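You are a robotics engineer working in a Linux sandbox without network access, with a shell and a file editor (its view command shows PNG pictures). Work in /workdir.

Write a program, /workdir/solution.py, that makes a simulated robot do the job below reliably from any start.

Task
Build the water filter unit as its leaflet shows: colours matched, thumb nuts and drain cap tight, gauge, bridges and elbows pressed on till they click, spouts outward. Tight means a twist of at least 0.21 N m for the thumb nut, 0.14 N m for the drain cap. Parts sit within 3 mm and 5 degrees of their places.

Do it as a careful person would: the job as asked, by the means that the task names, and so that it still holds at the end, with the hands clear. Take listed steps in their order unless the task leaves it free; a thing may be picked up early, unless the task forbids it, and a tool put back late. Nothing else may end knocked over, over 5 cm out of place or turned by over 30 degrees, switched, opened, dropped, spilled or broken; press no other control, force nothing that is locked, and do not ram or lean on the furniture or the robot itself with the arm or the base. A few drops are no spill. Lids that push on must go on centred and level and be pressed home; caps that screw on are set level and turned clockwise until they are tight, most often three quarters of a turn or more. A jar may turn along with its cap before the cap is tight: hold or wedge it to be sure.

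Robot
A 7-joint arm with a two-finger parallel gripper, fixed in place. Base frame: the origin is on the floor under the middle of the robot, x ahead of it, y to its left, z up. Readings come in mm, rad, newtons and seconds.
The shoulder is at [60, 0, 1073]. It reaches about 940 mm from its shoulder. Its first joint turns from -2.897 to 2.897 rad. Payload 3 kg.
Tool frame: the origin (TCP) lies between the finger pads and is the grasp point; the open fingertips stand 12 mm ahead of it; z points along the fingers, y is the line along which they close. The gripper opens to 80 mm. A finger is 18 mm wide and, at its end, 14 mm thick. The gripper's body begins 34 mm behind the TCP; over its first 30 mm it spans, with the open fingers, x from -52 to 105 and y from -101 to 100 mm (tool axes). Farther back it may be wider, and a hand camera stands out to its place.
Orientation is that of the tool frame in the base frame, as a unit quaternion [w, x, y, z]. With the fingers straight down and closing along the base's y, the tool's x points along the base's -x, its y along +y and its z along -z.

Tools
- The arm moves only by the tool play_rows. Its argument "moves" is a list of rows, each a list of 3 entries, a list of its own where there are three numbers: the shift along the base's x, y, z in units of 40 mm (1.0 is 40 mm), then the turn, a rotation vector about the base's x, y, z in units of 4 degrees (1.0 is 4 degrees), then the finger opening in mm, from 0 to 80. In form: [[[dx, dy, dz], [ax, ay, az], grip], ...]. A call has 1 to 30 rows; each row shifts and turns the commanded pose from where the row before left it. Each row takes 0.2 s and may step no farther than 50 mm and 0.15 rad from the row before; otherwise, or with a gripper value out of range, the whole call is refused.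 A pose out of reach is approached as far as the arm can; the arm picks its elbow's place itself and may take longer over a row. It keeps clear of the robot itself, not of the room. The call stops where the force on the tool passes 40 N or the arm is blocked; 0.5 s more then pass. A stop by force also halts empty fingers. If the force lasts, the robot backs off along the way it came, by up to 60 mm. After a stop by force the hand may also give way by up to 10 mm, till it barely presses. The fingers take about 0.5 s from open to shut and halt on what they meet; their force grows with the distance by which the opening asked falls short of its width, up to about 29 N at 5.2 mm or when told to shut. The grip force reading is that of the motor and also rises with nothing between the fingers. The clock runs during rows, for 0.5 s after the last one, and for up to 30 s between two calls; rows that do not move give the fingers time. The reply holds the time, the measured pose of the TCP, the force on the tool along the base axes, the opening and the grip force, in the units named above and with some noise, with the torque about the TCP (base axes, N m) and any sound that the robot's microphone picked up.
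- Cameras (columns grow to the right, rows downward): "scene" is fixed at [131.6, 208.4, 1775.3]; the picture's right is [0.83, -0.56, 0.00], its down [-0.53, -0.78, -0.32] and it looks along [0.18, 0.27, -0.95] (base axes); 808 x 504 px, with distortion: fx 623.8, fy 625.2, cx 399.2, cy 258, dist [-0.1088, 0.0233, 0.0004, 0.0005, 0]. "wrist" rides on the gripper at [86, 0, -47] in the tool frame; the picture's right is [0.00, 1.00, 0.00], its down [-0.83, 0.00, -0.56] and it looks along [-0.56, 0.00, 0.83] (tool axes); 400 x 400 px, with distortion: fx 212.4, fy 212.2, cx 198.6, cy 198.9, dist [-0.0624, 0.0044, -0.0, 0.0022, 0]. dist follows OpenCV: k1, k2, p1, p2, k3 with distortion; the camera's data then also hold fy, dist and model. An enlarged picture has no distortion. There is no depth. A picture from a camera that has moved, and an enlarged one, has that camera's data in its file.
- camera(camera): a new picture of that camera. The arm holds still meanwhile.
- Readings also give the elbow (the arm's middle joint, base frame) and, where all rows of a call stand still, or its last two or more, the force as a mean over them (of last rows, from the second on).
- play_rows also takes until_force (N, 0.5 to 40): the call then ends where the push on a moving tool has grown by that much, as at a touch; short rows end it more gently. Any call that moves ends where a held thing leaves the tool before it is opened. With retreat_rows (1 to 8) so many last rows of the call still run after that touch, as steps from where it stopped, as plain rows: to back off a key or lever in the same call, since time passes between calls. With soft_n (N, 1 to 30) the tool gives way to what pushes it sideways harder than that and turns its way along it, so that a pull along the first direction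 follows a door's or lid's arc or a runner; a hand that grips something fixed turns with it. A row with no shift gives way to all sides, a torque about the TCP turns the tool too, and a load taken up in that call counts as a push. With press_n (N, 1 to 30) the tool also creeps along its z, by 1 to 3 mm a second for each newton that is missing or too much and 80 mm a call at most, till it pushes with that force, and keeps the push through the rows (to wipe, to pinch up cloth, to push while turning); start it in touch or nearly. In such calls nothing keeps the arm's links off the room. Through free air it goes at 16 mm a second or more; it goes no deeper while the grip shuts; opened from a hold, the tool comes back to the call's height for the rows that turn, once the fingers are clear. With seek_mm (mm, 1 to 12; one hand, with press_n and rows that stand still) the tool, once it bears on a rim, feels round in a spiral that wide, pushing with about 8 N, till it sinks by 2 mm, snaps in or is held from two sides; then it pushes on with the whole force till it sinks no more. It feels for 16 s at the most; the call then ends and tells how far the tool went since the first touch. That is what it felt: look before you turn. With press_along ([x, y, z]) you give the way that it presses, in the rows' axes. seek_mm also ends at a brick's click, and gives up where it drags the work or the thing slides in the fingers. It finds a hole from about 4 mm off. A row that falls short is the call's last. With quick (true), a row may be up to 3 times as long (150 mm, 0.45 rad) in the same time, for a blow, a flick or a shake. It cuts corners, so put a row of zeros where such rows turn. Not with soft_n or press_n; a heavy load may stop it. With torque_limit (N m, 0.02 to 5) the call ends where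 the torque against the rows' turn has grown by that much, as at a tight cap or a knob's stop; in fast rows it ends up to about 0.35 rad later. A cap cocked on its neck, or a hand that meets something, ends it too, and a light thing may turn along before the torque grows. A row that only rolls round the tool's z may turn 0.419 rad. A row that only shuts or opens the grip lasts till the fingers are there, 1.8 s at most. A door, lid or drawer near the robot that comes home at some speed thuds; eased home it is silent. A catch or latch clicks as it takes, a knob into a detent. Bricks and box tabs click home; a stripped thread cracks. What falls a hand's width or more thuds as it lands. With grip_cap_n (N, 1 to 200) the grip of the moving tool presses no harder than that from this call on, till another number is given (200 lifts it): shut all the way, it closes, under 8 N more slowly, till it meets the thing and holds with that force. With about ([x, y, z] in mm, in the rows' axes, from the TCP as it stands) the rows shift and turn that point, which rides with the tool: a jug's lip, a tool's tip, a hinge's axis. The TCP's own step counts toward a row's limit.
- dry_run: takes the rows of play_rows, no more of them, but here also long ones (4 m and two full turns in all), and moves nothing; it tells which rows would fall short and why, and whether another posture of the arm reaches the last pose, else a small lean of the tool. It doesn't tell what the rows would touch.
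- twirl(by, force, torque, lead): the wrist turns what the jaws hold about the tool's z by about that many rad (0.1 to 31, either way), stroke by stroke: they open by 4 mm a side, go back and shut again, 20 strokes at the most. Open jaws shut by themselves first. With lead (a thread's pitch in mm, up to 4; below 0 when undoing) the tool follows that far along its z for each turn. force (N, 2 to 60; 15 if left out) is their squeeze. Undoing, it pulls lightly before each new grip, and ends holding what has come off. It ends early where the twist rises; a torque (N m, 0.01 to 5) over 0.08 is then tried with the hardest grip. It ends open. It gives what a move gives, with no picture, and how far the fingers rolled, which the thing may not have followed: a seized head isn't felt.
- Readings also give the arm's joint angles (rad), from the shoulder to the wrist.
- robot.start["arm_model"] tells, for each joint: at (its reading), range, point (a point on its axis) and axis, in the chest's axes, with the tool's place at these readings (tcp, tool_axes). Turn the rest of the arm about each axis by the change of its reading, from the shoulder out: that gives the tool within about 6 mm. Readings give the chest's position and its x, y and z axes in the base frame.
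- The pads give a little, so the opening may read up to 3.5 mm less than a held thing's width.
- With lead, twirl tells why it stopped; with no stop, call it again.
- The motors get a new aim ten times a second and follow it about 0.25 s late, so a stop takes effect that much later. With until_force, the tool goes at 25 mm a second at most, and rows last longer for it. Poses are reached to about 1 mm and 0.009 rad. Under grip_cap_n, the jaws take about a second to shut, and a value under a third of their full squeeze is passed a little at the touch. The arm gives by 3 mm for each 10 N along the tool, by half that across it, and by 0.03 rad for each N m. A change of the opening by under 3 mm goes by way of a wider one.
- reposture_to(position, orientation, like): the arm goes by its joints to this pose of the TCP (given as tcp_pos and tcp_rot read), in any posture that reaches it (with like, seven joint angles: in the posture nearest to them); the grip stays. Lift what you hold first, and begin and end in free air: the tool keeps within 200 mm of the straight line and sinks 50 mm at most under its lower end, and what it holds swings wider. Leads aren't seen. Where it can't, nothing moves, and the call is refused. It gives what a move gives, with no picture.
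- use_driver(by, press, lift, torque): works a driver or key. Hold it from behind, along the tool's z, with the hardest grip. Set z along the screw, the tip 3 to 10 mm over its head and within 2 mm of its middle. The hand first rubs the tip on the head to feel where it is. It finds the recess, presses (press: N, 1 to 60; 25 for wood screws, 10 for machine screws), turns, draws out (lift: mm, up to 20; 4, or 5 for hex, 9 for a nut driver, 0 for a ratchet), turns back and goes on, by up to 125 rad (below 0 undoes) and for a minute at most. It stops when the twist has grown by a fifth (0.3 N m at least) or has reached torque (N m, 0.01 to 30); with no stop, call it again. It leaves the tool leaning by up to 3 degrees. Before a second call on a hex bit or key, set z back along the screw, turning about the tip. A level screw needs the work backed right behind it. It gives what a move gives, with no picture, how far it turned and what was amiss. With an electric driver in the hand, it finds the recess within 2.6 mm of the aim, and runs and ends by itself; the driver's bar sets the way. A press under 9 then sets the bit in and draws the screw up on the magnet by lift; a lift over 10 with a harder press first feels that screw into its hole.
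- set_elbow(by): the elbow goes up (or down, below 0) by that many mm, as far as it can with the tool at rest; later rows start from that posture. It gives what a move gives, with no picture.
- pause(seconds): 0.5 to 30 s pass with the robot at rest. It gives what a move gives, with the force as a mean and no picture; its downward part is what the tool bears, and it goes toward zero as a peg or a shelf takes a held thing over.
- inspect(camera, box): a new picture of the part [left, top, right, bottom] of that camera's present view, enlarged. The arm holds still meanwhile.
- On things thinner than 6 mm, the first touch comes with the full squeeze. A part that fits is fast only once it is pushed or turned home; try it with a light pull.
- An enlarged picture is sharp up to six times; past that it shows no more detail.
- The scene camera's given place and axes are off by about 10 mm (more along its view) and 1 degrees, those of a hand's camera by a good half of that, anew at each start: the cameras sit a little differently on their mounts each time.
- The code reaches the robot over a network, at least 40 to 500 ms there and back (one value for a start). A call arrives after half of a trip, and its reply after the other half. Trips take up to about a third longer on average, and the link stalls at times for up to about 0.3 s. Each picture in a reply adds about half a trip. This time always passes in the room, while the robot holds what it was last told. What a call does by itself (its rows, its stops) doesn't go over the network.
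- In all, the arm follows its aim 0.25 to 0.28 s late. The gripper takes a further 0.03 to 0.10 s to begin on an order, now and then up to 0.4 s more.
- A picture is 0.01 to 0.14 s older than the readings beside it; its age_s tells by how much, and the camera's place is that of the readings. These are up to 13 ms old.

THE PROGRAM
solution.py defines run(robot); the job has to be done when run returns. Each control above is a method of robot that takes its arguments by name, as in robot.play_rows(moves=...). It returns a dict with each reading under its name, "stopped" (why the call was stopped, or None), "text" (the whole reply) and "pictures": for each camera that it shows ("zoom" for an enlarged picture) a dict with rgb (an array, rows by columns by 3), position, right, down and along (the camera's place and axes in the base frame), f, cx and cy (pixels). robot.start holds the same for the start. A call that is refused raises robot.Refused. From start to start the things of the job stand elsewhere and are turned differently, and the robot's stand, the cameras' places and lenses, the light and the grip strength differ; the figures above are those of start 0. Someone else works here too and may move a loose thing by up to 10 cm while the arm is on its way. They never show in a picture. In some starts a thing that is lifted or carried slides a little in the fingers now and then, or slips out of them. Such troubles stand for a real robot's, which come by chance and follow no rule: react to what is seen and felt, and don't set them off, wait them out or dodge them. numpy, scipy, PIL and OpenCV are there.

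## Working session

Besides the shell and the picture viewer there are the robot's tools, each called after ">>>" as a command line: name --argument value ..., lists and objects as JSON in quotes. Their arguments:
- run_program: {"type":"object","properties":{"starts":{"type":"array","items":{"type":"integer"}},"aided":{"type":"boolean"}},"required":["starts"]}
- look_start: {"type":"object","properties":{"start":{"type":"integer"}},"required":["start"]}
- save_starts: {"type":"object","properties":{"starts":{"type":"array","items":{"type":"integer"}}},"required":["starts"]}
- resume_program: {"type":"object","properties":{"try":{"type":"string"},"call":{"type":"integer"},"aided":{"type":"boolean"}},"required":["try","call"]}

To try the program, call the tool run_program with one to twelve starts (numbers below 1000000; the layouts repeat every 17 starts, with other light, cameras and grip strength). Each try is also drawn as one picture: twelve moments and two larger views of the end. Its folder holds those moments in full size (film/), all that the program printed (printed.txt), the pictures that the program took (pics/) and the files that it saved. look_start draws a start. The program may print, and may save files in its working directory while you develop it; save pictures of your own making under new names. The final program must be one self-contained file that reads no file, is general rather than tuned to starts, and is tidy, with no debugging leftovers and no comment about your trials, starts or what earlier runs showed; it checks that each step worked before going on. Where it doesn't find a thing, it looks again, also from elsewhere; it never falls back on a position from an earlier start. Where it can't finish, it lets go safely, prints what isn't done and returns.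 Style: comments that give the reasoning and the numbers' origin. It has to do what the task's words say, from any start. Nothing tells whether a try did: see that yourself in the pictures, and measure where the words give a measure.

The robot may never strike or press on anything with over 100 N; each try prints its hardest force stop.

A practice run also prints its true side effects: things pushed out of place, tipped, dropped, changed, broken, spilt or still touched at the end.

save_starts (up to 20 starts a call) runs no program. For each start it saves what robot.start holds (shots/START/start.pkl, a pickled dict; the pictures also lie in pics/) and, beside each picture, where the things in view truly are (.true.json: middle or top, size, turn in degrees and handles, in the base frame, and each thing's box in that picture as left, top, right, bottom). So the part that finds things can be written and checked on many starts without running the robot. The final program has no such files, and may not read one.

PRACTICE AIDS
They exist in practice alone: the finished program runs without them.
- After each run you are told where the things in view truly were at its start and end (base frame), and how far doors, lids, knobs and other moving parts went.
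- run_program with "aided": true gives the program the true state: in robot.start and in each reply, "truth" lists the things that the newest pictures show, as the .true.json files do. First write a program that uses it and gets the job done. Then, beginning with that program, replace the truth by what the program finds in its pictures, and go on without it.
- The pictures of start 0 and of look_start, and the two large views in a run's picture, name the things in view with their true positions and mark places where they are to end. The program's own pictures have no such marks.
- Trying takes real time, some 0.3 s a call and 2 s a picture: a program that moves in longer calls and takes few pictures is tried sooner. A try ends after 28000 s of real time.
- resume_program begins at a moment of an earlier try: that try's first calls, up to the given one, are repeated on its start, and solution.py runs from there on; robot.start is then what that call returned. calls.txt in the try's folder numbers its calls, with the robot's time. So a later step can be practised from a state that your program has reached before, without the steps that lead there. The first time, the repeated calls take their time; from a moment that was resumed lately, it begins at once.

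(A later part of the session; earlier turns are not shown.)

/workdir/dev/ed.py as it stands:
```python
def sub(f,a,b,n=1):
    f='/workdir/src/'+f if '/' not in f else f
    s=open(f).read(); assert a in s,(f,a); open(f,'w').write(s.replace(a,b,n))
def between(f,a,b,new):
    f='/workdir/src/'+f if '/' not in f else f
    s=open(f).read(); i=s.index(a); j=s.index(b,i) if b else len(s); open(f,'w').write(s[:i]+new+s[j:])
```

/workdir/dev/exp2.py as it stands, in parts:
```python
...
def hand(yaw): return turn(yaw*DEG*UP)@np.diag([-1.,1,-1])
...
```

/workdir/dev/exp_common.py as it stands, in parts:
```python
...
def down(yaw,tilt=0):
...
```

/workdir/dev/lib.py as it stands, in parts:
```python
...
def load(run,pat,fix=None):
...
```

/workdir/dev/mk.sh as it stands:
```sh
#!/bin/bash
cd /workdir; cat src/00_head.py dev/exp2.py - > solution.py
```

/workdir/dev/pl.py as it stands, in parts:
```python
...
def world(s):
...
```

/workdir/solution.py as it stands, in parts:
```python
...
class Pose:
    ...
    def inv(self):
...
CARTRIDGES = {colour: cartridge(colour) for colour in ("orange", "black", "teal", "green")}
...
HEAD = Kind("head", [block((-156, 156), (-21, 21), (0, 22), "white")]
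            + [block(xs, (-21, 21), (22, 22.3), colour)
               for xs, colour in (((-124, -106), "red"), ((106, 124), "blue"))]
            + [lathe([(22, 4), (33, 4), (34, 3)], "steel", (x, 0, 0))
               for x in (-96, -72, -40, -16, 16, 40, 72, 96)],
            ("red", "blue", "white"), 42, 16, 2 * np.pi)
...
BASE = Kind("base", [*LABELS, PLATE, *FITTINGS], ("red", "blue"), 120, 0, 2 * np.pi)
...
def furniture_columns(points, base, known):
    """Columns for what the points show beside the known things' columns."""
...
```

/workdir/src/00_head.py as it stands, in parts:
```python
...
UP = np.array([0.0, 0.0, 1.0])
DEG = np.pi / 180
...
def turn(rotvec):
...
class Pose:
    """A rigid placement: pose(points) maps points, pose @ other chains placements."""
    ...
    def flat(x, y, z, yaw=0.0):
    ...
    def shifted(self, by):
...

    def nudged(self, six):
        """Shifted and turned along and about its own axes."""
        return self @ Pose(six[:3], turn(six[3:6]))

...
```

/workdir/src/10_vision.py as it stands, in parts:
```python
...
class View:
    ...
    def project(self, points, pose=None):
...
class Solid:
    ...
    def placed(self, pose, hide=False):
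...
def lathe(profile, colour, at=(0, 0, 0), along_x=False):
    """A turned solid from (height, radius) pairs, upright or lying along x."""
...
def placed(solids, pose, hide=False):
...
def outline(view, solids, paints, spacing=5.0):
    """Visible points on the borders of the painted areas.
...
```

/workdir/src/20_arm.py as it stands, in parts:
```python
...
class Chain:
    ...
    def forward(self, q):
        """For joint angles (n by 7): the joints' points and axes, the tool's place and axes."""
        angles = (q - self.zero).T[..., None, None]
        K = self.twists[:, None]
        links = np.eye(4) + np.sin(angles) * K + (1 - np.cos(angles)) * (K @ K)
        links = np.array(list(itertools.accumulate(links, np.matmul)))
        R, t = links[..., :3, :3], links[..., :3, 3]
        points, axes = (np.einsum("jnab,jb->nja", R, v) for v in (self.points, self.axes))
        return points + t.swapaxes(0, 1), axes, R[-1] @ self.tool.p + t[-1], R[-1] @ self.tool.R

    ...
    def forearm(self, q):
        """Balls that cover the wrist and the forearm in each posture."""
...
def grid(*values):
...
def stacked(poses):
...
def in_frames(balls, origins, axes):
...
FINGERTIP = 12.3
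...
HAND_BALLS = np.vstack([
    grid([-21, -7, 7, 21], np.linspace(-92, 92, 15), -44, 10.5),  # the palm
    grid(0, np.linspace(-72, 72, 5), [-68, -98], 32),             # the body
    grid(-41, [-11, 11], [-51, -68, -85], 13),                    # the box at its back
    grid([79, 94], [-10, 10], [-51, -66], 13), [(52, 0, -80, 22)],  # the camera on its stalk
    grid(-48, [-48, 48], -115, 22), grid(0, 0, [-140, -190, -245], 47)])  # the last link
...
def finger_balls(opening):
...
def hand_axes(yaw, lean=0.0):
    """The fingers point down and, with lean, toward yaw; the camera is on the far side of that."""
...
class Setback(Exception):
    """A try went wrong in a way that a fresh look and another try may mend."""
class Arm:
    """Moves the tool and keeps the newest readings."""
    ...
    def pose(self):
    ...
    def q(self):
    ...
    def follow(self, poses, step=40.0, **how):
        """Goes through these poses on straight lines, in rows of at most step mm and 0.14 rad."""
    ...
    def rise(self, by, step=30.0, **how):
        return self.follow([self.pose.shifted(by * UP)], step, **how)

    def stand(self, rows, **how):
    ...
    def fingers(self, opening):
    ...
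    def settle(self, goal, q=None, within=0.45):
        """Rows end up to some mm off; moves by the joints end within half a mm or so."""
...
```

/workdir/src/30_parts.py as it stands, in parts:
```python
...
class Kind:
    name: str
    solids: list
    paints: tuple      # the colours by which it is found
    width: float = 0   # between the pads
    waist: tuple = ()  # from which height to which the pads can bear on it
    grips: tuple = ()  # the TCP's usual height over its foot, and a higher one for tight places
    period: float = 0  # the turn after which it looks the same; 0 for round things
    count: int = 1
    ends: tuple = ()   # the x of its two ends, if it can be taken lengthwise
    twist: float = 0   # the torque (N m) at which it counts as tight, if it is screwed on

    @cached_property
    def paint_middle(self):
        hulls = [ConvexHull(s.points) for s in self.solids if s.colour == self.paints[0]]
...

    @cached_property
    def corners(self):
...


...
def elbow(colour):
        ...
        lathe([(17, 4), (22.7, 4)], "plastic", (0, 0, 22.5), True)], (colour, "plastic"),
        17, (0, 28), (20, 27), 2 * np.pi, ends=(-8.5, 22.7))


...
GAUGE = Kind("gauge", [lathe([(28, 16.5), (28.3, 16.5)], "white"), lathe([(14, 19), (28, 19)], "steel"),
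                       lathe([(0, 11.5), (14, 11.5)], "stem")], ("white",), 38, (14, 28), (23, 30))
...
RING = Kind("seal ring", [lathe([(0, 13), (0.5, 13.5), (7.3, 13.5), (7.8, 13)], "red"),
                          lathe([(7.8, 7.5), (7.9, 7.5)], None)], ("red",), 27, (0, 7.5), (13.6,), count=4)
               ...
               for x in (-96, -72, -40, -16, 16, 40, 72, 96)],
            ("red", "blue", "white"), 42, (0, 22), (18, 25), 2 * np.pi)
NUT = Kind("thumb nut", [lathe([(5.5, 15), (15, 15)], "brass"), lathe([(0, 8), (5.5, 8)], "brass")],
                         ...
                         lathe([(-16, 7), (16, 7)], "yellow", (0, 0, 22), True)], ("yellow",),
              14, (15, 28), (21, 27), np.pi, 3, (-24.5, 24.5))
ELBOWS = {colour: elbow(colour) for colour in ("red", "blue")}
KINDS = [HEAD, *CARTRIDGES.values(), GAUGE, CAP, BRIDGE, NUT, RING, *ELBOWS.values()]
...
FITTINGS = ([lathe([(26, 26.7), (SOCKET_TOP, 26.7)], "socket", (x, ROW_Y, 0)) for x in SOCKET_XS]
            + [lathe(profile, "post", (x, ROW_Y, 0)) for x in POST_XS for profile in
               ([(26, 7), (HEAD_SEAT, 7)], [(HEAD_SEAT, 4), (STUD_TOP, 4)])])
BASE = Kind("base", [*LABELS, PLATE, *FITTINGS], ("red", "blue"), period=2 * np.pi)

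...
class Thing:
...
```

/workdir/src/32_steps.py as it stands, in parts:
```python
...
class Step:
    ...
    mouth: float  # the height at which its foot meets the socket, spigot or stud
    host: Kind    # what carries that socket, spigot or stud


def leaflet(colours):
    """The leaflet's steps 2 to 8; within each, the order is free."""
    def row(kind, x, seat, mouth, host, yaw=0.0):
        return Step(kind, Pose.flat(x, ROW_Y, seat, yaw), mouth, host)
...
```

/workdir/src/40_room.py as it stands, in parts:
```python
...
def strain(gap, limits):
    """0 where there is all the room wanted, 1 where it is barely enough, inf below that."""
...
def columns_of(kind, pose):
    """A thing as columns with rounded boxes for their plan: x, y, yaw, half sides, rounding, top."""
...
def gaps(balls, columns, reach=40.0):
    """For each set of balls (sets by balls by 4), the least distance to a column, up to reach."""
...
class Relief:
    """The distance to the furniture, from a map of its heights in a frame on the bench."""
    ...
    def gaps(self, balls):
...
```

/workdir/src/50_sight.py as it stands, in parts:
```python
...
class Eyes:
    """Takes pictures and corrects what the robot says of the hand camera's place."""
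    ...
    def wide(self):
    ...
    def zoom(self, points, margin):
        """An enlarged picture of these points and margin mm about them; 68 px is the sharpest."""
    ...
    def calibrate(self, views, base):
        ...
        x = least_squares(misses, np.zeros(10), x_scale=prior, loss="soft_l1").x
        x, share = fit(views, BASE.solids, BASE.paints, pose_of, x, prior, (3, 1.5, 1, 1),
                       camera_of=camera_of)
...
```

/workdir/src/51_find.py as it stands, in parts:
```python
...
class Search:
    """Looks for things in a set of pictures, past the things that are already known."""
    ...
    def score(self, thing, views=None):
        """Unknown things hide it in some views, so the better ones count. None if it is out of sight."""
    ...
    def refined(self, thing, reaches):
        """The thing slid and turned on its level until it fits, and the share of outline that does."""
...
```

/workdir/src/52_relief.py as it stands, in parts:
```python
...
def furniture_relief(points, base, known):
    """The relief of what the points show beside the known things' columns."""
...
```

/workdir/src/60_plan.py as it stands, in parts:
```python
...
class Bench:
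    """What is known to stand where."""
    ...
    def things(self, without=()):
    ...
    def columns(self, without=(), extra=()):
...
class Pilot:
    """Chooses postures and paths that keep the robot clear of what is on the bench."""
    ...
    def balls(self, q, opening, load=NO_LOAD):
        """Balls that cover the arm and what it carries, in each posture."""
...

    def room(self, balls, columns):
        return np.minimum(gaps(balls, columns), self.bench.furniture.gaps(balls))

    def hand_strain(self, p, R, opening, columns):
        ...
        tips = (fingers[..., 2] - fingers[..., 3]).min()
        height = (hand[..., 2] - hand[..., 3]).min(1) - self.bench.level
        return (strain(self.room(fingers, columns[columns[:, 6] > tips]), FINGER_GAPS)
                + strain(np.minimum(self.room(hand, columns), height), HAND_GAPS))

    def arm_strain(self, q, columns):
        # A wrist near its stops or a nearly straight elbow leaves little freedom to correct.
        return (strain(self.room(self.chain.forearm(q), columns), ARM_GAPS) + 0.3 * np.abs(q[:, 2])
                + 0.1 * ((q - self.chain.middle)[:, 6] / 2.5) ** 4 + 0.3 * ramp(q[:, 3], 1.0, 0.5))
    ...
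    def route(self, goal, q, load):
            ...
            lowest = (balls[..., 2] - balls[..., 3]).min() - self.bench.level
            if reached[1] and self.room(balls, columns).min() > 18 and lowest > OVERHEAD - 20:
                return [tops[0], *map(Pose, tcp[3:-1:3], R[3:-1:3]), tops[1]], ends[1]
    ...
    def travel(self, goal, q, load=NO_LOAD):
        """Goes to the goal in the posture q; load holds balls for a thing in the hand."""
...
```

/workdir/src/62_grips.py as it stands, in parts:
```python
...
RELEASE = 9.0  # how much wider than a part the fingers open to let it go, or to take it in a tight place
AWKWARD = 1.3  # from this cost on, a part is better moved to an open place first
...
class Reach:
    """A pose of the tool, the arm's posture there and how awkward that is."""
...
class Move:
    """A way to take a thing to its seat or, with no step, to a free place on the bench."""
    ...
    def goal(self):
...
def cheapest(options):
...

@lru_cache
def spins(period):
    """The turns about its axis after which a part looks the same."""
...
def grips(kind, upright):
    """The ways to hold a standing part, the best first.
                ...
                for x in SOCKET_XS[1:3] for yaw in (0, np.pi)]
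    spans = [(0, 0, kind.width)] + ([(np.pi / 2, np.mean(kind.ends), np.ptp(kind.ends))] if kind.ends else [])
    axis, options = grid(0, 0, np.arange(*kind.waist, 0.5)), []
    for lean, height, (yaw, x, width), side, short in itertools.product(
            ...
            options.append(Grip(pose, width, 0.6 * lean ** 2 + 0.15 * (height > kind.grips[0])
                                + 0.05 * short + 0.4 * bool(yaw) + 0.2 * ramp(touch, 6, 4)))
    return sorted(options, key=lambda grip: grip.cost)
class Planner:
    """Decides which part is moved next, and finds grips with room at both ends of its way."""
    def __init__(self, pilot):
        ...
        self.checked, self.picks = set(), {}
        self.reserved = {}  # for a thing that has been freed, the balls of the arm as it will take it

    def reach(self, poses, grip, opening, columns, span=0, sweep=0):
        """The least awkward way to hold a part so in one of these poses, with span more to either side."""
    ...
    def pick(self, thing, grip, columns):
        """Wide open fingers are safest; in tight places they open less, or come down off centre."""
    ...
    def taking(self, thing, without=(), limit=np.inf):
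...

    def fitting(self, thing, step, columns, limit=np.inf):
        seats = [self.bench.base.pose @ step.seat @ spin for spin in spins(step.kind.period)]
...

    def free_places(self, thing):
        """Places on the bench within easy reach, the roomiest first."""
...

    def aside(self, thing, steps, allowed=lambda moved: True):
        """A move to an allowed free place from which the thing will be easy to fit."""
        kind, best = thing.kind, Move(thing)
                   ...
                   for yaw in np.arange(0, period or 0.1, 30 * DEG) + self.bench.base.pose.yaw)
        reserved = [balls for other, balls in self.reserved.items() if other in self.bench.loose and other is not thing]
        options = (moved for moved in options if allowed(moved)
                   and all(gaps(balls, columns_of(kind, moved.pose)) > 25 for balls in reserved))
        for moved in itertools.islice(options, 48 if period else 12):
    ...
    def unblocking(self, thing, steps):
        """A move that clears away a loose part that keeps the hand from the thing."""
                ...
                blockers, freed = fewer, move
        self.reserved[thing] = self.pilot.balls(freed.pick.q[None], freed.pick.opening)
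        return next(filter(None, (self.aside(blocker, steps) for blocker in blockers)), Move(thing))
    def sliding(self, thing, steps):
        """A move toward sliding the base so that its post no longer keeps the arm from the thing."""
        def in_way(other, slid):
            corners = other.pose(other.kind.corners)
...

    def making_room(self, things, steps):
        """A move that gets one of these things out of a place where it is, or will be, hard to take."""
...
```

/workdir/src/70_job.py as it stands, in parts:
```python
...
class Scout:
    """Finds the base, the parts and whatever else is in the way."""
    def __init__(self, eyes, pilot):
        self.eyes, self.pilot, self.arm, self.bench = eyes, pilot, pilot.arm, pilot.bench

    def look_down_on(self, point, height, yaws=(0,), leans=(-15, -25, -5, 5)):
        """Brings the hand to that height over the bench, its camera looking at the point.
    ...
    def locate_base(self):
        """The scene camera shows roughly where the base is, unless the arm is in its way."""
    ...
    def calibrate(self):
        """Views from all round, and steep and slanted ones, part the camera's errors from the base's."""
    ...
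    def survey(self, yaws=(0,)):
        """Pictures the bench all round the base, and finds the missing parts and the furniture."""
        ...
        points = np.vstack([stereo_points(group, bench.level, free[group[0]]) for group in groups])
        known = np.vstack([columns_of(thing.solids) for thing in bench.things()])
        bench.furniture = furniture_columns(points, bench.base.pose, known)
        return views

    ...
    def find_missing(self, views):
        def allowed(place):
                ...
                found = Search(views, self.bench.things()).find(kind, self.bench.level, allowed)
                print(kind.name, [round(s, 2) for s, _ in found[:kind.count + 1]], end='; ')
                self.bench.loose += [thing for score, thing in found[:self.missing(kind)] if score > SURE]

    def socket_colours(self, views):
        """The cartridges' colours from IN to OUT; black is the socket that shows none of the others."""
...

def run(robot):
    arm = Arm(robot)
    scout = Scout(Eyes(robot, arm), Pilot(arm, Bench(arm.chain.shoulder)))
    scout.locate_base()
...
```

```bash
cd /workdir && export OMP_NUM_THREADS=1 && python3 - <<'E'
exec(open('/workdir/dev/ed.py').read())
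sub('60_plan.py','''    def room(self, balls, columns):
        return np.minimum(gaps(balls, columns), self.bench.furniture.gaps(balls))''','''    def room(self, balls, columns, reach):
        return np.minimum(gaps(balls, columns, reach), self.bench.furniture.gaps(balls))''')
between('60_plan.py','        height = (hand[','    def arm_strain','''        height = (hand[..., 2] - hand[..., 3]).min(1) - self.bench.level
        return (strain(self.room(fingers, columns[columns[:, 6] > tips], FINGER_GAPS[1]), FINGER_GAPS)
                + strain(np.minimum(self.room(hand, columns, HAND_GAPS[1]), height), HAND_GAPS))

''')
sub('60_plan.py','self.chain.forearm(q), columns), ARM','self.chain.forearm(q), columns, ARM_GAPS[1]), ARM')
sub('60_plan.py','self.room(balls, columns).min()','self.room(balls, columns, 20).min()')
sub('20_arm.py','''        points, axes = (np.einsum("jnab,jb->nja", R, v) for v in (self.points, self.axes))
''','''        points, axes = ((R @ v[:, None, :, None])[..., 0].swapaxes(0, 1) for v in (self.points, self.axes))
''')
sub('62_grips.py','''        self.reserved = {}  # for a thing that has been freed, the balls of the arm as it will take it''','''        self.reserved = []  # pairs of a thing that is being freed and balls for the room that this needs''')
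sub('62_grips.py','in self.reserved.items() if','in self.reserved if')
sub('62_grips.py','self.reserved[thing] = self.pilot.balls(freed.pick.q[None], freed.pick.opening)','self.reserved.append((thing, self.pilot.balls(freed.pick.q[None], freed.pick.opening)))')
sub('62_grips.py','''    def aside(self, thing, steps, allowed=lambda moved: True):
        """A move to an allowed free place''','''    def aside(self, thing, steps):
        """A move to a free place''')
sub('62_grips.py','''        options = (moved for moved in options if allowed(moved)
                   and all(''','''        options = (moved for moved in options
                   if all(''')
between('62_grips.py','        def in_way(','    def making_room','''        bench, options = self.bench, []
        base, now = bench.base, self.taking(thing, bench.loose).cost
        for shift in [(0, -25), *grid([-45, 45, -70, 70, -100, 100], 0)]:
            slid = Thing(BASE, base.pose @ Pose((*shift, 0)))
            freed = self.move(thing, None, bench.columns(bench.things(), [slid]), limit=2.5)
            slide = self.move(base, [slid.pose], bench.columns([base] + bench.loose))
            if freed.cost < now - 0.6 and slide:
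                plate = in_frames(grid(np.linspace(-155, 155, 26), np.linspace(-55, 55, 10), 4, 8), *stacked([slid.pose]))
                room = np.hstack([plate] + [self.pilot.balls(reach.q[None], reach.opening)
                                            for reach in (slide.pick, slide.place)])
                in_way = [other for other in bench.loose if gaps(room, columns_of(other.kind, other.pose)) < 5]
                room = np.hstack([room, self.pilot.balls(freed.pick.q[None], freed.pick.opening)])
                if not any(other is thing or other.kind is HEAD for other in in_way):
                    options.append((freed.cost + 0.3 * len(in_way) + np.linalg.norm(shift) / 200, slide, in_way, room))
        for _, slide, in_way, room in sorted(options, key=lambda option: option[0]):
            self.reserved.append((thing, room))
            moves = (remedy(other, steps) for remedy in (self.aside, self.unblocking) for other in in_way)
            move = next(filter(None, moves), Move(thing)) if in_way else slide
            if move:
                return move
        return Move(thing)

''')
E
cat > dev/hd.py <<'E'
exec(open('/workdir/dev/pl.py').read().split('if __name__')[0])
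for s in map(int,sys.argv[1:]):
    b,P=world(s); steps=leaflet(list(CARTRIDGES)); h=[t for t in b.loose if t.kind is HEAD][0]
    seated=[Thing(x.kind,b.base.pose@x.seat) for x in sum(steps[:3],[])]
    c=b.columns(b.loose,seated); out=[]
    for g in grips(HEAD,True):
      for op,sw in ((51,0),(67,-8),(67,8)):
        p,Rm=stacked([h.pose@g.pose@Pose((0,sw,0))]); f=in_frames(finger_balls(op),p,Rm)
        out.append((int(g.pose.p[2]),sw,int(P.pilot.room(f,c,40)[0]),int(P.pilot.room(in_frames(HAND_BALLS,p,Rm),c,40)[0])))
    print(s,b.base.pose.inv()(h.pose.p).round(),out)
E
python3 dev/hd.py 0 1 10 12 5;  (timeout 500 python3 dev/pl.py 5 7 > /tmp/a.txt 2>&1 &  timeout 500 python3 dev/pl.py 8 14 15 16 > /tmp/b.txt 2>&1; wait); cat /tmp/a.txt /tmp/b.txt | cut -c1-700
```

```text
0 [ -34. -117.    0.] [(18, 0, 9, -2), (18, -8, 9, -2), (18, 8, -3, -2), (18, 0, 9, -2), (18, -8, -3, -2), (18, 8, 9, -2), (25, 0, 9, 4), (25, -8, 9, 4), (25, 8, 0, 4), (25, 0, 9, 4), (25, -8, 0, 4), (25, 8, 9, 4)]
1 [ -74. -112.    0.] [(18, 0, 2, -2), (18, -8, 2, -2), (18, 8, -8, -2), (18, 0, 2, -2), (18, -8, -8, -2), (18, 8, 2, -2), (25, 0, 3, 4), (25, -8, 3, 4), (25, 8, -6, 2), (25, 0, 3, 4), (25, -8, -6, 2), (25, 8, 3, 4)]
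10 [ -40. -107.    0.] [(18, 0, -1, -2), (18, -8, -1, -2), (18, 8, -9, -2), (18, 0, -1, -2), (18, -8, -9, -2), (18, 8, -1, -2), (25, 0, 0, 4), (25, -8, 0, 4), (25, 8, -8, -1), (25, 0, 0, 4), (25, -8, -8, -1), (25, 8, 0, 4)]
12 [ -15. -110.    0.] [(18, 0, 3, -2), (18, -8, 3, -2), (18, 8, -8, -2), (18, 0, 3, -2), (18, -8, -8, -2), (18, 8, 3, -2), (25, 0, 7, 4), (25, -8, 7, 4), (25, 8, -5, 0), (25, 0, 7, 4), (25, -8, -5, 0), (25, 8, 7, 4)]
5 [ -29. -106.    0.] [(18, 0, 0, -2), (18, -8, 0, -2), (18, 8, -9, -3), (18, 0, 0, -2), (18, -8, -9, -3), (18, 8, 0, -2), (25, 0, 4, 4), (25, -8, 4, 4), (25, 8, -9, -3), (25, 0, 4, 4), (25, -8, -9, -3), (25, 8, 4, 4)]
5; 87s; brid(-16,140)>(-105,-179) 0.9+0.0 L10; nut(61,131)>(194,-194) 0.4+0.0 L10; cart(266,41)>(-285,90) 0.0+0.1 L20; cart(261,103)>(-45,120) 0.2+0.0 L30; cart(-228,37)>(119,-179) 0.0+0.0; ring(-257,-56)>(254,-75) 0.0+0.0; cart(-45,120)>(-164,-164) 0.0+0.0; base(0,0)>(-100,0) 0.0+0.1; nut(159,100)>(109,-45) 0.2+0.3 L40; head(-29,-106) 1.3+0.1 SW
7; 115s; nut(99,113)>(-285,0) 0.7+0.0 s-0.8; elbo(202,12)>(-195,-90) 0.7+0.0 L10 s0.4; cart(278,117)>(-255,75) 0.0+0.0; nut(178,126)>(-315,-105) 0.7+0.1 L20 s0.8; elbo(201,76)>(255,90) 0.3+0.0 L20; cart(-29,119)>(60,120) 0.0+0.0; cart(-242,152)>(255,30) 0.0+0.0; base(0,0)>(0,-25) 0.0+0.0
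8; 134s; cart(186,165)>(269,-90) 0.1+0.0 L20; cart(240,59)>(-284,-14) 0.0+0.0; nut(148,96)>(45,-194) 1.1+0.0 L10 s-1.2; cart(269,-90)>(45,120) 0.0+0.0; elbo(212,-8)>(269,-90) 0.3+0.0; nut(268,-11)>(-29,-194) 0.2+0.0 s0.4; cart(45,120)>(-89,-194) 0.0+0.0; base(0,0)>(100,0) 0.0+0.0; elbo(269,-90)>(264,-104) 0.0+0.0 L10; cap(255,162)>(-124,90) 1.6+0.2 L30 SW; **STUCK head(52,-115)
14; 35s; cap(6,117)>(30,-180) 0.5+0.0 L10; nut(137,108)>(-225,-45) 0.7+0.0 L20; elbo(229,-16)>(-165,-180) 0.3+0.1 L20
15; 46s; nut(248,43)>(254,-75) 0.1+0.0 L30; cart(160,125)>(-225,-45) 0.1+0.0 L10; nut(215,-17)>(209,-90) 0.0+0.0; elbo(245,96)>(209,-30) 0.6+0.4 L30 s0.4
16; 28s; base(0,0)>(0,-24) 0.0+0.0; ring(-56,102)>(-30,-189) 0.8+0.0 L10 s-0.8; ring(-263,186) 0.9+0.0 L20 SW; **STUCK head(0,-114)
```

```bash
cd /workdir && export OMP_NUM_THREADS=1 && python3 - <<'E'
exec(open('/workdir/dev/ed.py').read())
sub('30_parts.py','(0, 22), (18, 25), 2 * np.pi)','(0, 22), (18, 27), 2 * np.pi, spans=((0, -25, 42), (0, 25, 42)))')
sub('30_parts.py',"    ends: tuple = ()   # the x of its two ends, if it can be taken lengthwise","    spans: tuple = ()  # other ways to take it: the hand's yaw, the x of the grip's middle and its width")
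sub('30_parts.py','ends=(-8.5, 22.7))','spans=((np.pi / 2, 7.1, 31.2),))')
sub('30_parts.py','np.pi, 3, (-24.5, 24.5))','np.pi, 3, ((np.pi / 2, 0, 49),))')
sub('62_grips.py','''    spans = [(0, 0, kind.width)] + ([(np.pi / 2, np.mean(kind.ends), np.ptp(kind.ends))] if kind.ends else [])
''','''    spans = [(0, 0, kind.width), *kind.spans]
''')
sub('62_grips.py','0.4 * bool(yaw)','0.4 * bool(yaw or x)')
sub('62_grips.py','''        self.reserved = []  # pairs of a thing that is being freed and balls for the room that this needs''','''        self.reserved = []  # pairs of a thing that is being freed and balls for the room that this needs
        self.home, self.slid_for = None, []  # the base as it stood before it was slid aside, and for what''')
between('62_grips.py','    def fitting','    def free_places','''    def fitting(self, thing, step, base, columns, limit=np.inf):
        return self.move(thing, [base.pose @ step.seat @ spin for spin in spins(step.kind.period)], columns, step, limit)

    def later(self, thing, steps, without=(), limit=np.inf):
        """The cost of fitting the thing once its turn has come and the unit has grown."""
        bench, base = self.bench, self.home or self.bench.base
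        turn_of = {step.kind: n for n, group in enumerate(steps) for step in group}
        n = turn_of[thing.kind]
        step = next(step for step in steps[n] if step.kind is thing.kind)
        gone = [other for other in bench.loose if turn_of[other.kind] < n]
        seated = [Thing(s.kind, base.pose @ s.seat) for s in sum(steps[:n + 1], []) if s is not step]
        return self.fitting(thing, step, base, bench.columns([thing, bench.base, *gone, *without], [base, *seated]),
                            limit).cost

''')
sub('62_grips.py','''        reserved = [balls for other, balls in self.reserved if other in self.bench.loose and other is not thing]
''','''        reserved = [balls for other, balls in self.reserved if other is not thing and other in self.bench.things()]
''')
between('62_grips.py','''        bench, options = self.bench, []''',None,'''        bench, options = self.bench, []
        if self.home or self.slid_for.count(thing) > 1:
            return Move(thing)
        base, now = bench.base, self.taking(thing, bench.loose).cost
        for shift in [(0, -25), *grid([-45, 45, -70, 70, -100, 100], 0)]:
            slid = Thing(BASE, base.pose @ Pose((*shift, 0)))
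            freed = self.move(thing, None, bench.columns(bench.things(), [slid]), limit=2.5)
            slide = self.move(base, [slid.pose], bench.columns([base] + bench.loose))
            if freed.cost < now - 0.6 and slide:
                plate = grid(np.linspace(-155, 155, 26), np.linspace(-55, 55, 10), 4, 8)
                track = np.hstack([in_frames(plate, *stacked([slide.goal])), in_frames(plate, *stacked([base.pose])),
                                   self.balls(slide.pick), self.balls(slide.place)])
                in_way = [other for other in bench.loose if gaps(track, columns_of(other.kind, other.pose)) < 5]
                if not any(other is thing or other.kind is HEAD for other in in_way):
                    options.append((freed.cost + 0.3 * len(in_way) + np.linalg.norm(shift) / 200,
                                    slide, in_way, [(base, track), (thing, self.balls(freed.pick))]))
        for _, slide, in_way, needs in sorted(options, key=lambda option: option[0]):
            self.reserved += needs
            if not in_way:
                self.home = Thing(BASE, base.pose)
                self.slid_for.append(thing)
                return slide
            move = first(remedy(other, steps) for remedy in (self.aside, self.unblocking) for other in in_way)
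            if move:
                return move
        return Move(thing)

    def sliding_back(self):
        base, home, self.home = self.bench.base, self.home, None
        if home and np.linalg.norm(home.pose.p - base.pose.p) > 12:
            return self.move(base, [Pose(home.pose.p, base.pose.R)], self.bench.columns([base]))
        return Move(base)

    def making_room(self, things, steps):
        """A move that gets one of these things out of a place where it is, or will be, hard to take."""
        costs = {thing: self.later(thing, steps) for thing in things}
        hard = {thing: self.taking(thing).cost for thing in things if costs[thing] > AWKWARD}
        return first(itertools.chain(
            (self.aside(thing, steps) for thing in hard if hard[thing] < min(AWKWARD, costs[thing] - 0.5)),
            (self.unblocking(thing, steps) for thing in hard if hard[thing] >= AWKWARD),
            (self.sliding(thing, steps) for thing in hard if hard[thing] > 1.9),
            (self.aside(thing, steps) for thing in hard if AWKWARD <= hard[thing] < costs[thing] - 0.5)))

    def next_move(self, steps):
        """steps holds what remains of the leaflet, in groups."""
        bench = self.bench
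        # What the growing unit would shut in is first set down in the open.
        move = self.making_room([thing for thing in bench.loose if thing not in self.checked], steps) or self.sliding_back()
        if move:
            self.checked.clear()
            return move
        self.checked, self.reserved = set(bench.loose), []
        due = {step.kind: step for step in steps[0][::-1]}
        things = [thing for thing in bench.loose if thing.kind in due]
        moves = [self.fitting(thing, due[thing.kind], bench.base, bench.columns([thing])) for thing in things]
        return cheapest(moves + [Move(None)]) or first(self.unblocking(thing, steps) for thing in things)
''')
sub('62_grips.py','''        self.reserved.append((thing, self.pilot.balls(freed.pick.q[None], freed.pick.opening)))
        return next(filter(None, (self.aside(blocker, steps) for blocker in blockers)), Move(thing))''','''        self.reserved.append((thing, self.balls(freed.pick)))
        return first(self.aside(blocker, steps) for blocker in blockers)''')
sub('62_grips.py','''@lru_cache
def spins''','''def first(moves):
    return next(filter(None, moves), Move(None))


@lru_cache
def spins''')
sub('62_grips.py','''    def reach(self''','''    def balls(self, reach):
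        return self.pilot.balls(reach.q[None], reach.opening)

    def reach(self''')
sub('62_grips.py','''        if self.home or self.slid_for.count(thing) > 1:
''','''        # The base is held by an empty socket.
        if self.home or self.slid_for.count(thing) > 1 or any(other.kind is RING for other in bench.fitted):
''')
E
(timeout 1500 python3 dev/pl.py 0 2 4 5 7 1 3 6 > /tmp/a.txt 2>&1 &  timeout 1500 python3 dev/pl.py 8 9 10 16 12 11 13 14 15 > /tmp/b.txt 2>&1 &) ; sleep 1; echo started
```

```text
started
```

```bash
cd /workdir && cat /tmp/a.txt /tmp/b.txt | cut -c1-600; grep -h -i "twirl" -A1 runs/01[2-4]_start0/printed.txt | cut -c1-500 | head -12; python3 - <<'E'
import json
T=json.load(open('/workdir/shots/0/pics/000_scene.true.json'))
print(T.keys()); print(T['things'][0]); print(T['things'][3])
E
```

```text
0; 61s; brid(20,142)>(180,-104) 0.0+0.0; brid(-74,144)>(-254,60) 0.5+0.0 L20 s0.4; nut(92,122)>(-164,-194) 0.0+0.2 L20; ring(-222,117)>(90,165) 0.5+0.1 s-0.8
twirl t 471.0 [140.68  23.72 205.6 ] yaw 109.3 F [-0.12, -0.04, 0.28] T [-0.01, 0.02, -0.01] w 45.5 0.0 ['fingers rolled: 17.628', 'strokes: 7']
time_s: 471.0
--
twirl t 532.3 [140.69  23.44 203.7 ] yaw 118.6 F [-0.16, -0.29, -0.06] T [0.0, -0.02, 0.0] w 45.5 0.1 ['fingers rolled: 15.533', 'strokes: 6']
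time_s: 532.3
--
twirl t 605.0 [141.04  23.53 202.6 ] yaw -55.2 F [0.3, 0.23, 0.04] T [0.02, -0.01, -0.01] w 45.8 0.0 ['fingers rolled: 8.43', 'strokes: 8']
time_s: 605.0
dict_keys(['time_s', 'things'])
{'name': 'filter base', 'centre': [412.0, 435.0, 841.0], 'size': [320.0, 120.0, 203.0], 'yaw': -48.0, 'tilt': 0, 'foot_top_z': [740.0, 943.0], 'box': [359, 176, 566, 312]}
{'name': 'membrane cartridge', 'centre': [605.0, 299.0, 814.0], 'size': [44.0, 44.0, 149.0], 'yaw': -23.0, 'tilt': 0, 'foot_top_z': [740.0, 889.0], 'box': [573, 224, 621, 274]}
```

```bash
cd /workdir && cat > src/72_hands.py <<'E'
# ---------------------------------------------------------------- handling the parts

class Hand:
    """Takes a part, keeps track of how it sits in the fingers, and sets it down."""

    def __init__(self, scout, planner):
        self.scout, self.planner, self.pilot = scout, planner, scout.pilot
        self.arm, self.eyes, self.bench = scout.arm, scout.eyes, scout.bench
        self.held = None  # a Thing, placed in the tool's frame
        self.width = 0

    @property
    def load(self):
        """Balls round what is held."""
        return np.append(self.held.pose(self.held.kind.corners), np.full((len(self.held.kind.corners), 1), 2), 1)

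    @property
    def foot(self):
        return self.arm.pose @ self.held.pose

    def holds(self):
        return self.arm.width > self.width - 5

    def come_over(self, reach, height):
        """Comes to a pose that much higher than the reach's, or to one over all loose parts."""
        lowest = 0 if self.held is None else (self.load[:, :3] @ reach.tool.R[2]).min()
        height = max(height, self.bench.level + OVERHEAD - reach.tool.p[2] - lowest - FINGERTIP)
        self.pilot.travel(reach.tool.raised(height), reach.q, NO_LOAD if self.held is None else self.load)

    def lower(self, goal, q=None, within=0.45):
        """Goes down to the goal, feeling for anything in the way."""
        over = Pose((*goal.p[:2], self.arm.pose.p[2]), goal.R)
        if not (self.arm.follow([over, goal.raised(2)], 15, until_force=3.5) and self.arm.settle(goal, q, within)):
            raise Setback("something was in the way")

    def take(self, move):
        arm, thing, pick = self.arm, move.thing, move.pick
        hold = thing.pose.inv() @ pick.tool
        arm.fingers(pick.opening)
        self.come_over(pick, 50)
        self.scout.review()
        # The last look is taken with the fingertips just over the part.
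        top = thing.pose(thing.kind.corners)[:, 2].max()
        self.lower(pick.tool.raised(max(top - pick.tool.p[2] + 20, 5)), pick.q, 1.5)
        self.scout.pinpoint(thing)
        self.lower(thing.pose @ hold, pick.q)
        arm.fingers(0)
        # The pads give by up to 3.5 mm.
        if not -4.5 < arm.width - move.grip.width < 2:
            arm.fingers(pick.opening)
            self.scout.lose(thing)
            raise Setback(f"the fingers missed the {thing.kind.name}")
        # Shutting has centred the part between the pads.
        side = arm.pose.R[:, 1] * [1, 1, 0]
        thing.pose = thing.pose.shifted(side * (side @ (arm.pose.p - (thing.pose @ move.grip.pose).p)))
        self.scout.pinpoint(thing, held=True)
        self.held, self.width = Thing(thing.kind, arm.pose.inv() @ thing.pose), arm.width
        self.bench.loose.remove(thing)
        # A slow start lets the part settle in the pads.
        if not (arm.rise(10, 5) and self.holds()):
            raise Setback(f"the {thing.kind.name} didn't come up")

    def check_hold(self):
        """Measures anew how the part sits: it can slide in the pads' plane and swing about their axis."""
        if not self.holds():
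            raise Setback(f"the {self.held.kind.name} slipped out")
        kind, held = self.held.kind, self.held.pose
        view = self.eyes.zoom(self.foot(kind.corners), 10)

        def pose_of(x):
            return view.tool @ Pose([x[0], 0, x[1]], turn([0, x[2], 0])) @ held

        x, share = fit([view], kind.solids, kind.paints, pose_of, np.zeros(3), np.array([4, 4, 0.15]),
                       (5, 3, 1.5, 0.8), [solid for thing in self.bench.things() for solid in thing.hiders])
        return x, share

    def let_go(self):
        """Opens and rises clear of the part; gives it as it stands."""
        thing, self.held = Thing(self.held.kind, self.foot), None
        self.arm.fingers(self.width + RELEASE + 1.5)
        top = thing.pose(thing.kind.corners)[:, 2].max()
        self.arm.rise(max(top - self.arm.pose.p[2] + 22, 5), 8)
        return thing

    def set_down(self, goal, q):
        """Stands the held part on the bench."""
        self.come_over(Reach(goal @ self.held.pose.inv(), q), 30)
        self.check_hold()
        self.lower(goal.raised(5) @ self.held.pose.inv(), q, 1.5)
        self.arm.rise(-12, 1, until_force=2)
        thing = self.let_go()
        thing.pose = Pose.flat(*thing.pose.p[:2], self.bench.level, thing.pose.yaw)
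        self.bench.loose.append(thing)


class Fitter:
    """Puts the held part on its seat and makes it fast."""

    def __init__(self, hand):
        self.hand, self.arm, self.eyes, self.bench, self.pilot = hand, hand.arm, hand.eyes, hand.bench, hand.pilot

    def aim(self, step, seat):
        """The seat as a close look at what carries it shows it."""
        bench, hand = self.bench, self.hand
        host = next(thing for thing in bench.things() if thing.kind is step.host)
        mouth = seat.p + (bench.level + step.mouth - seat.p[2]) * UP
        view = self.eyes.zoom(mouth, 50)

        def shift(x):
            return Pose(mouth) @ Pose.flat(x[0], x[1], 0, x[2]) @ Pose(-mouth)

        hiders = [solid for thing in bench.things([host]) + [Thing(step.kind, hand.foot)] for solid in thing.hiders]
        x, share = fit([view], host.kind.solids, host.kind.paints, lambda x: shift(x) @ host.pose, np.zeros(3),
                       np.array([3, 3, 0.003]), (3, 1.5, 0.8, 0.6), hiders)
        if share < 0.4:
            raise Setback(f"the {step.kind.name}'s seat isn't where it was")
        return shift(x) @ seat

    def fit(self, move):
        arm, hand, step, seat = self.arm, self.hand, move.step, move.goal
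        depth = step.mouth - step.seat.p[2]
        hand.come_over(move.place, depth + 30)
        hand.lower(seat.raised(depth + 28) @ hand.held.pose.inv(), move.place.q, 1.5)
        hand.check_hold()
        if step.kind is not HEAD:
            seat = self.aim(step, seat)
        hand.lower(seat.raised(depth + 3) @ hand.held.pose.inv(), move.place.q, 0.35)
        if step.kind.twist:
            self.screw(step, seat)
        else:
            self.push(step, seat, depth)
        self.bench.fitted.append(hand.let_go())
        self.bench.fitted[-1].pose = seat

    def push(self, step, seat, depth):
        arm, hand, clicks = self.arm, self.hand, self.arm.clicks

        def short():
            return hand.foot.p[2] - seat.p[2]

        # The pads slip along the fingers at about 21 N.
        arm.rise(-depth - 8, 1.5, until_force=8)
        if short() > 1.5 and short() > depth - 4:
            arm.stand(10, press_n=12, seek_mm=4, press_along=[0, 0, -1])
        arm.stand(8, press_n=13, press_along=[0, 0, -1])
        if abs(short()) > 2:
            raise Setback(f"the {step.kind.name} stopped {short():.1f} mm short of its seat")
        if step.clicks and arm.clicks == clicks:
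            raise Setback(f"the {step.kind.name} didn't click")

    def free_rolls(self, opening):
        """How far the hand can roll from here anticlockwise and clockwise, seen from above."""
        arm, chain, tool = self.arm, self.pilot.chain, self.arm.pose
        ends = []
        for way, stop in ((-1, chain.low[6]), (1, chain.high[6])):
            rolls = way * np.arange(0, abs(stop - arm.q[6]) - 0.25, 3 * DEG)
            tools = [tool @ Pose.flat(0, 0, 0, roll) for roll in (0, *rolls)]
            cramped = self.pilot.hand_strain(*stacked(tools), opening, self.bench.columns()) > 0.7
            ends.append(max(np.argmax(np.append(cramped[1:], True)) - 1, 0) * 3 * DEG)
        return ends

    def roll(self, axis, angle, pace, **how):
        """Turns the hand clockwise about the upright through axis, by pace rad a row."""
        tool, rows = self.arm.pose, int(abs(angle) / pace) + 1
        return self.arm.follow([Pose(axis) @ Pose.flat(0, 0, 0, -angle * (i + 1) / rows) @ Pose(-axis) @ tool
                                for i in range(rows)], **how)

    def screw(self, step, seat):
        arm, hand, kind = self.arm, self.hand, step.kind
        opening, turned = kind.width + 12, 0
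        arm.rise(-(step.mouth - step.seat.p[2]) - 3, 1, until_force=2.5)
        if hand.foot.p[2] > self.bench.level + step.mouth - 1.5:
            arm.stand(10, press_n=6, seek_mm=3)
        if hand.foot.p[2] > self.bench.level + step.mouth - 1.5:
            raise Setback(f"the {kind.name} didn't go over its thread")
        start = None
        for _ in range(30):
            back, ahead = self.free_rolls(opening)
            before = arm.q[6]
            free = self.roll(seat.p, ahead, 0.13, press_n=2, torque_limit=0.1)
            turned += arm.q[6] - before
            if not free and self.tighten(kind, seat, ahead - (arm.q[6] - before)):
                return
            arm.fingers(opening)
            back, _ = self.free_rolls(opening)
            self.roll(seat.p, -back, 0.13)
            yaw = np.arctan2(-arm.pose.R[0, 1], arm.pose.R[1, 1])
            arm.settle(Pose((*seat.p[:2], seat.p[2] + kind.grips[0] + 1), hand_axes(yaw)))
            arm.fingers(0)
        raise Setback(f"the {kind.name} didn't get tight")

    def tighten(self, kind, seat, room):
        twists = []
        for _ in range(int(min(room, 50 * DEG) / (4 * DEG))):
            self.roll(seat.p, 4 * DEG, 2.1 * DEG)
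            twists.append(self.arm.state["torque"][2])
            if len(twists) >= 3 and np.median(twists[-3:]) > 1.3 * kind.twist:
                return True
        return len(twists) > 8 and np.median(twists) > kind.twist
E
python3 - <<'E'
exec(open('/workdir/dev/ed.py').read())
sub('00_head.py','''    def nudged(''','''    def raised(self, by):
        return self.shifted(by * UP)

    def nudged(''')
sub('20_arm.py','self.pose.shifted(by * UP)','self.pose.raised(by)')
sub('32_steps.py','''    host: Kind    # what carries that socket, spigot or stud
''','''    host: Kind    # what carries that socket, spigot or stud

    @property
    def clicks(self):
        return self.kind is GAUGE or self.host is HEAD
''')
sub('30_parts.py','''            + [lathe(profile, "post"''','''            + [lathe([(26, 4), (38, 4)], "stub", (-58, -33, 0)), lathe([(26, 4.7), (36, 4.7)], "stub", (58, -33, 0))]
            + [lathe(profile, "post"''')
sub('30_parts.py','("red", "blue"), period','("red", "blue", "stub", "socket", "post"), period')
sub('50_sight.py','fit(views, BASE.solids, BASE.paints,','fit(views, BASE.solids, ("red", "blue"),')
sub('62_grips.py','''        # The base is held by an empty socket.
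        if self.home or self.slid_for.count(thing) > 1 or any(other.kind is RING for other in bench.fitted):
''','''        if self.home or self.slid_for.count(thing) > 1:
''')
sub('70_job.py','''        known = np.vstack([columns_of(thing.solids) for thing in bench.things()])
        bench.furniture = furniture_columns(points, bench.base.pose, known)
''','''        bench.furniture = furniture_relief(points, bench.base.pose, bench.columns())
        bench.area = cv2.convexHull(np.float32([thing.pose.p[:2] for thing in bench.things()]))
''')
sub('70_job.py','''                print(kind.name, [round(s, 2) for s, _ in found[:kind.count + 1]], end='; ')
''','')
between('70_job.py','    def socket_colours','    def socket_colours','''    def lose(self, thing):
        self.bench.loose.remove(thing)
        self.last_seen.append(thing.pose.p)

    def review(self):
        """Checks that the loose parts round the hand are still where they were."""
        bench, view = self.bench, self.eyes.wide()
        near = [thing for thing in bench.loose if np.linalg.norm((thing.pose.p - view.tool.p)[:2]) < 200]
        scores = {thing: Search([view], bench.things([thing])).score(thing) for thing in near}
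        gone = [thing for thing, score in scores.items() if score is not None and score < 0.25]
        for thing in gone:
            self.lose(thing)
        if gone:
            raise Setback(f"the {gone[0].kind.name} has been moved")

    def pinpoint(self, thing, held=False):
        """Measures a loose part's place from close by."""
        view = self.eyes.zoom(thing.pose(thing.kind.corners), 12)
        search = Search([view], self.bench.things([thing]))
        found, share = search.refined(thing, (3, 1.5, 0.8) if held else (7, 4, 2, 1))
        if share > 0.45:
            thing.pose = found.pose
        elif not held:
            self.lose(thing)
            raise Setback(f"the {thing.kind.name} isn't where it was")

    def look_again(self):
        """Looks for missing parts where they were last seen, and then all over the bench."""
        while self.last_seen:
            place, views = self.last_seen.pop(), []
            for yaws in ((0,), (-70, -40), (70, 40)):
                if any(map(self.missing, KINDS)) and self.look_down_on(place, 280, yaws):
                    views.append(self.eyes.wide())
                    if views[1:]:
                        self.find_missing(views)
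        for yaw in (-50, 50):
            if any(map(self.missing, KINDS)):
                self.survey((yaw, yaw / 2, 0))

''')
sub('70_job.py','''pilot.arm, pilot.bench
''','''pilot.arm, pilot.bench
        self.last_seen = []  # the places of parts that have gone missing
''')
between('70_job.py','\n\ndef run(robot)',None,'')
E
git init -q . 2>/dev/null; mv src/70_job.py src/70_scout.py
cat > src/80_job.py <<'E'
# ---------------------------------------------------------------- the job

class Job:
    def __init__(self, robot):
        self.arm = Arm(robot)
        self.bench = Bench(self.arm.chain.shoulder)
        self.pilot = Pilot(self.arm, self.bench)
        self.scout, self.planner = Scout(Eyes(robot, self.arm), self.pilot), Planner(self.pilot)
        self.hand = Hand(self.scout, self.planner)
        self.fitter = Fitter(self.hand)
        self.steps = None

    def prepare(self):
        self.scout.locate_base()
        self.scout.calibrate()
        self.steps = leaflet(self.scout.socket_colours(self.scout.survey()))

    def advance(self):
        self.scout.look_again()
        move = self.planner.next_move(self.steps)
        if not move:
            raise Setback("no way to go on")
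        self.carry_out(move)

    def carry_out(self, move):
        self.hand.take(move)
        if move.step:
            self.fitter.fit(move)
            self.steps[0].remove(move.step)
            self.steps = [group for group in self.steps if group]
        else:
            self.hand.set_down(move.goal, move.place.q)

    def work(self):
        if self.steps is None:
            self.prepare()
        while self.steps:
            self.advance()


def run(robot):
    Job(robot).work()
E
cat > dev/wrap.py <<'E'
# ======== development wrapper (never part of the final file)
import pickle as _pickle, traceback as _tb, time as _time, sys as _sys, os as _os, glob as _glob
np.set_printoptions(precision=2, suppress=True, linewidth=170)
DEV = {'calls': [], 'fits': [], 'marks': []}
_KN = {k.name: k for k in KINDS + [BASE]}
def _v(a, n=1): return '(' + ','.join('%.*f' % (n, x) for x in a) + ')'
def _n(): return len(DEV['calls']) - 1
class _Spy:
    def __init__(s, robot):
        s._r = robot; s.start = robot.start; s.Refused = robot.Refused
        s._log('start', {}, robot.start)
    def _log(s, name, kw, r):
        r = dict(r)
        if r.get('pictures'):
            r['pictures'] = {k: {**p, 'rgb': cv2.imencode('.png', np.ascontiguousarray(p['rgb']))[1]} for k, p in r['pictures'].items()}
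        f = _sys._getframe(2); where = []
        while f and len(where) < 9:
            where.append(f.f_code.co_name); f = f.f_back
        DEV['calls'].append((name, kw, r, where))
    def __getattr__(s, name):
        def f(**kw):
            try: r = getattr(s._r, name)(**kw)
            except s.Refused as e:
                print('   REFUSED', name, str(e)[:200]); DEV['calls'].append((name, kw, {'refused': str(e)}, [])); raise
            s._log(name, kw, r)
            notes = [l for l in r['text'].split('\n') if re.search('heard|leant|as far as|blocked|left the|slid', l) and 'as far along' not in l and l != 'heard: snap']
            if r.get('stopped') and not re.search('as much as was asked|amount asked', r['stopped']): notes.append(r['stopped'])
            if notes: print('   !![%d %s]' % (_n(), name), *[n[:150] for n in dict.fromkeys(notes)])
            return r
        return f
_fit0 = fit
def fit(views, solids, paints, pose_of, start, prior, *a, **k):
    x, share = _fit0(views, solids, paints, pose_of, start, prior, *a, **k)
    f = _sys._getframe(1); who = f.f_code.co_name; up = f.f_back.f_code.co_name
    if len(views) == 1 and up != 'find':
        hid = a[1] if len(a) > 1 else ()
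        try: P, N, C = outline(views[0], placed(solids, pose_of(x)) + views[0].near(np.vstack([s.points for s in placed(solids, pose_of(x))]), list(hid) + views[0].hiders, 20), paints); uv = views[0].project(P)
        except Exception: uv = np.zeros((0, 2))
        tag = {'refined': 'pin', 'check_hold': 'hold'}.get(who, who)
        DEV['fits'].append((_n(), tag, x, share, uv))
        print(' %s%s%.2f' % (tag, _v(list(x[:2]) + list(x[2:] / DEG)), share), end='')
    return x, share
def _state(job):
    b, e, p = job.bench, job.scout.eyes, job.planner
    T = lambda t: (t.kind.name, t.pose.p, t.pose.R)
    colours = job.__dict__.get('_colours')
    return dict(base=T(b.base), loose=[T(t) for t in b.loose], fitted=[T(t) for t in b.fitted], area=b.area,
                furniture=(b.furniture.frame.p, b.furniture.frame.R, b.furniture.tops), home=p.home and T(p.home),
                eyes=dict(fix=e.fix, offset=e.offset, gain=e.gain), mount=(e.mount.p, e.mount.R), lens=DEV['lens'], start=DEV['start'],
                steps=[[(s.kind.name, s.seat.p, s.seat.R, s.mouth, s.host.name) for s in g] for g in job.steps], time=job.arm.state['time_s'], call=_n(), q=job.arm.q)
def _restore(job, D):
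    b, e = job.bench, job.scout.eyes
    T = lambda t: Thing(_KN[t[0]], Pose(t[1], t[2]))
    b.base, b.loose, b.fitted, b.area = T(D['base']), [T(t) for t in D['loose']], [T(t) for t in D['fitted']], D['area']
    b.furniture = Relief(Pose(*D['furniture'][:2]), D['furniture'][2]); job.planner.home = D['home'] and T(D['home'])
    e.__dict__.update(D['eyes']); e.mount = Pose(*D['mount'])
    job.steps = [[Step(_KN[k], Pose(p, R), m, _KN[h]) for k, p, R, m, h in g] for g in D['steps']]
_advance, _carry, _init = Job.advance, Job.carry_out, Job.__init__
def _advance2(job):
    DEV['marks'].append(_state(job)); _advance(job)
def _carry2(job, m):
    Bi = job.bench.base.pose.inv()
    print('\n#%d %s%s%s c%.1f L%d s%.1f%s' % (_n(), m.thing.kind.name, _v(Bi(m.thing.pose.p)[:2], 0), '' if m.step else '>' + _v(Bi(m.goal.p)[:2], 0), m.cost, 180.5 - m.pick.tool.tilt / DEG, m.pick.q[2], ' SW' * bool(m.pick.sweep)), end='')
    _carry(job, m)
def _init2(job, robot):
    found = None
    if robot.start['time_s'] > 0:
        for f in sorted(_glob.glob('/workdir/runs/*/marks.pkl'))[::-1]:
            for D in _pickle.load(open(f, 'rb')):
                if not found and abs(D['time'] - robot.start['time_s']) < .6 and np.abs(D['q'] - robot.start['joint angles']).max() < .01: found = D
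        robot.start = {**robot.start, 'pictures': {'wrist': found['lens']}, 'arm_model': found['start']['arm_model']}
    DEV['lens'] = robot.start['pictures']['wrist']; DEV['start'] = {k: v for k, v in robot.start.items() if k not in ('pictures', 'truth')}
    _init(job, robot); DEV['job'] = job
    if found: _restore(job, found); DEV['survey'] = found['eyes']
Job.advance, Job.carry_out, Job.__init__ = _advance2, _carry2, _init2
_push, _tighten = Fitter.push, Fitter.tighten
def _push2(f, step, seat, depth):
    c = f.arm.clicks
    try: _push(f, step, seat, depth)
    finally: print(' end%s%s' % (_v(f.bench.base.pose.R.T @ (f.hand.foot.p - seat.p)), ' click' * (f.arm.clicks > c)), end='')
def _tighten2(f, *a):
    n = _n(); r = _tighten(f, *a)
    print(' T%s%s' % (_v([c[2]['torque'][2] * 100 for c in DEV['calls'][n:] if 'torque' in c[2]], 0), r), end=''); return r
Fitter.push, Fitter.tighten = _push2, _tighten2
_run = run
def run(robot):
    t0 = _time.process_time()
    try: _run(_Spy(robot))
    except Exception: print('\n' + _tb.format_exc()[-900:])
    finally:
        job = DEV.pop('job'); e = job.scout.eyes; DEV['survey'] = dict(fix=e.fix, offset=e.offset, gain=e.gain, base=(job.bench.base.pose.p, job.bench.base.pose.R))
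        _pickle.dump(DEV['marks'], open('marks.pkl', 'wb'))
        _pickle.dump(DEV, open('log.pkl', 'wb')); print('\ncpu %.0f s, calls %d, pictures %d' % (_time.process_time() - t0, len(DEV['calls']), sum(bool(c[2].get('pictures')) for c in DEV['calls'])))
E
rm -rf .git; dev/build.sh dev/wrap.py; cat /tmp/a.txt /tmp/b.txt | cut -c1-600
```

```text
1937 solution.py
0; 61s; brid(20,142)>(180,-104) 0.0+0.0; brid(-74,144)>(-254,60) 0.5+0.0 L20 s0.4; nut(92,122)>(-164,-194) 0.0+0.2 L20; ring(-222,117)>(90,165) 0.5+0.1 s-0.8
8; 123s; cart(186,165)>(269,-90) 0.1+0.0 L20; cart(240,59)>(-284,-14) 0.0+0.0; nut(148,96)>(45,-194) 1.1+0.0 L10 s-1.2; cart(269,-90)>(45,120) 0.0+0.0; elbo(212,-8)>(269,-90) 0.3+0.0; nut(268,-11)>(-29,-194) 0.2+0.0 s0.4; cart(45,120)>(-89,-194) 0.0+0.0; base(0,0)>(100,0) 0.0+0.0; cap(255,162)>(25,105) 1.6+0.4 L30 SW; base(100,0)>(0,0) 0.0+0.0
```

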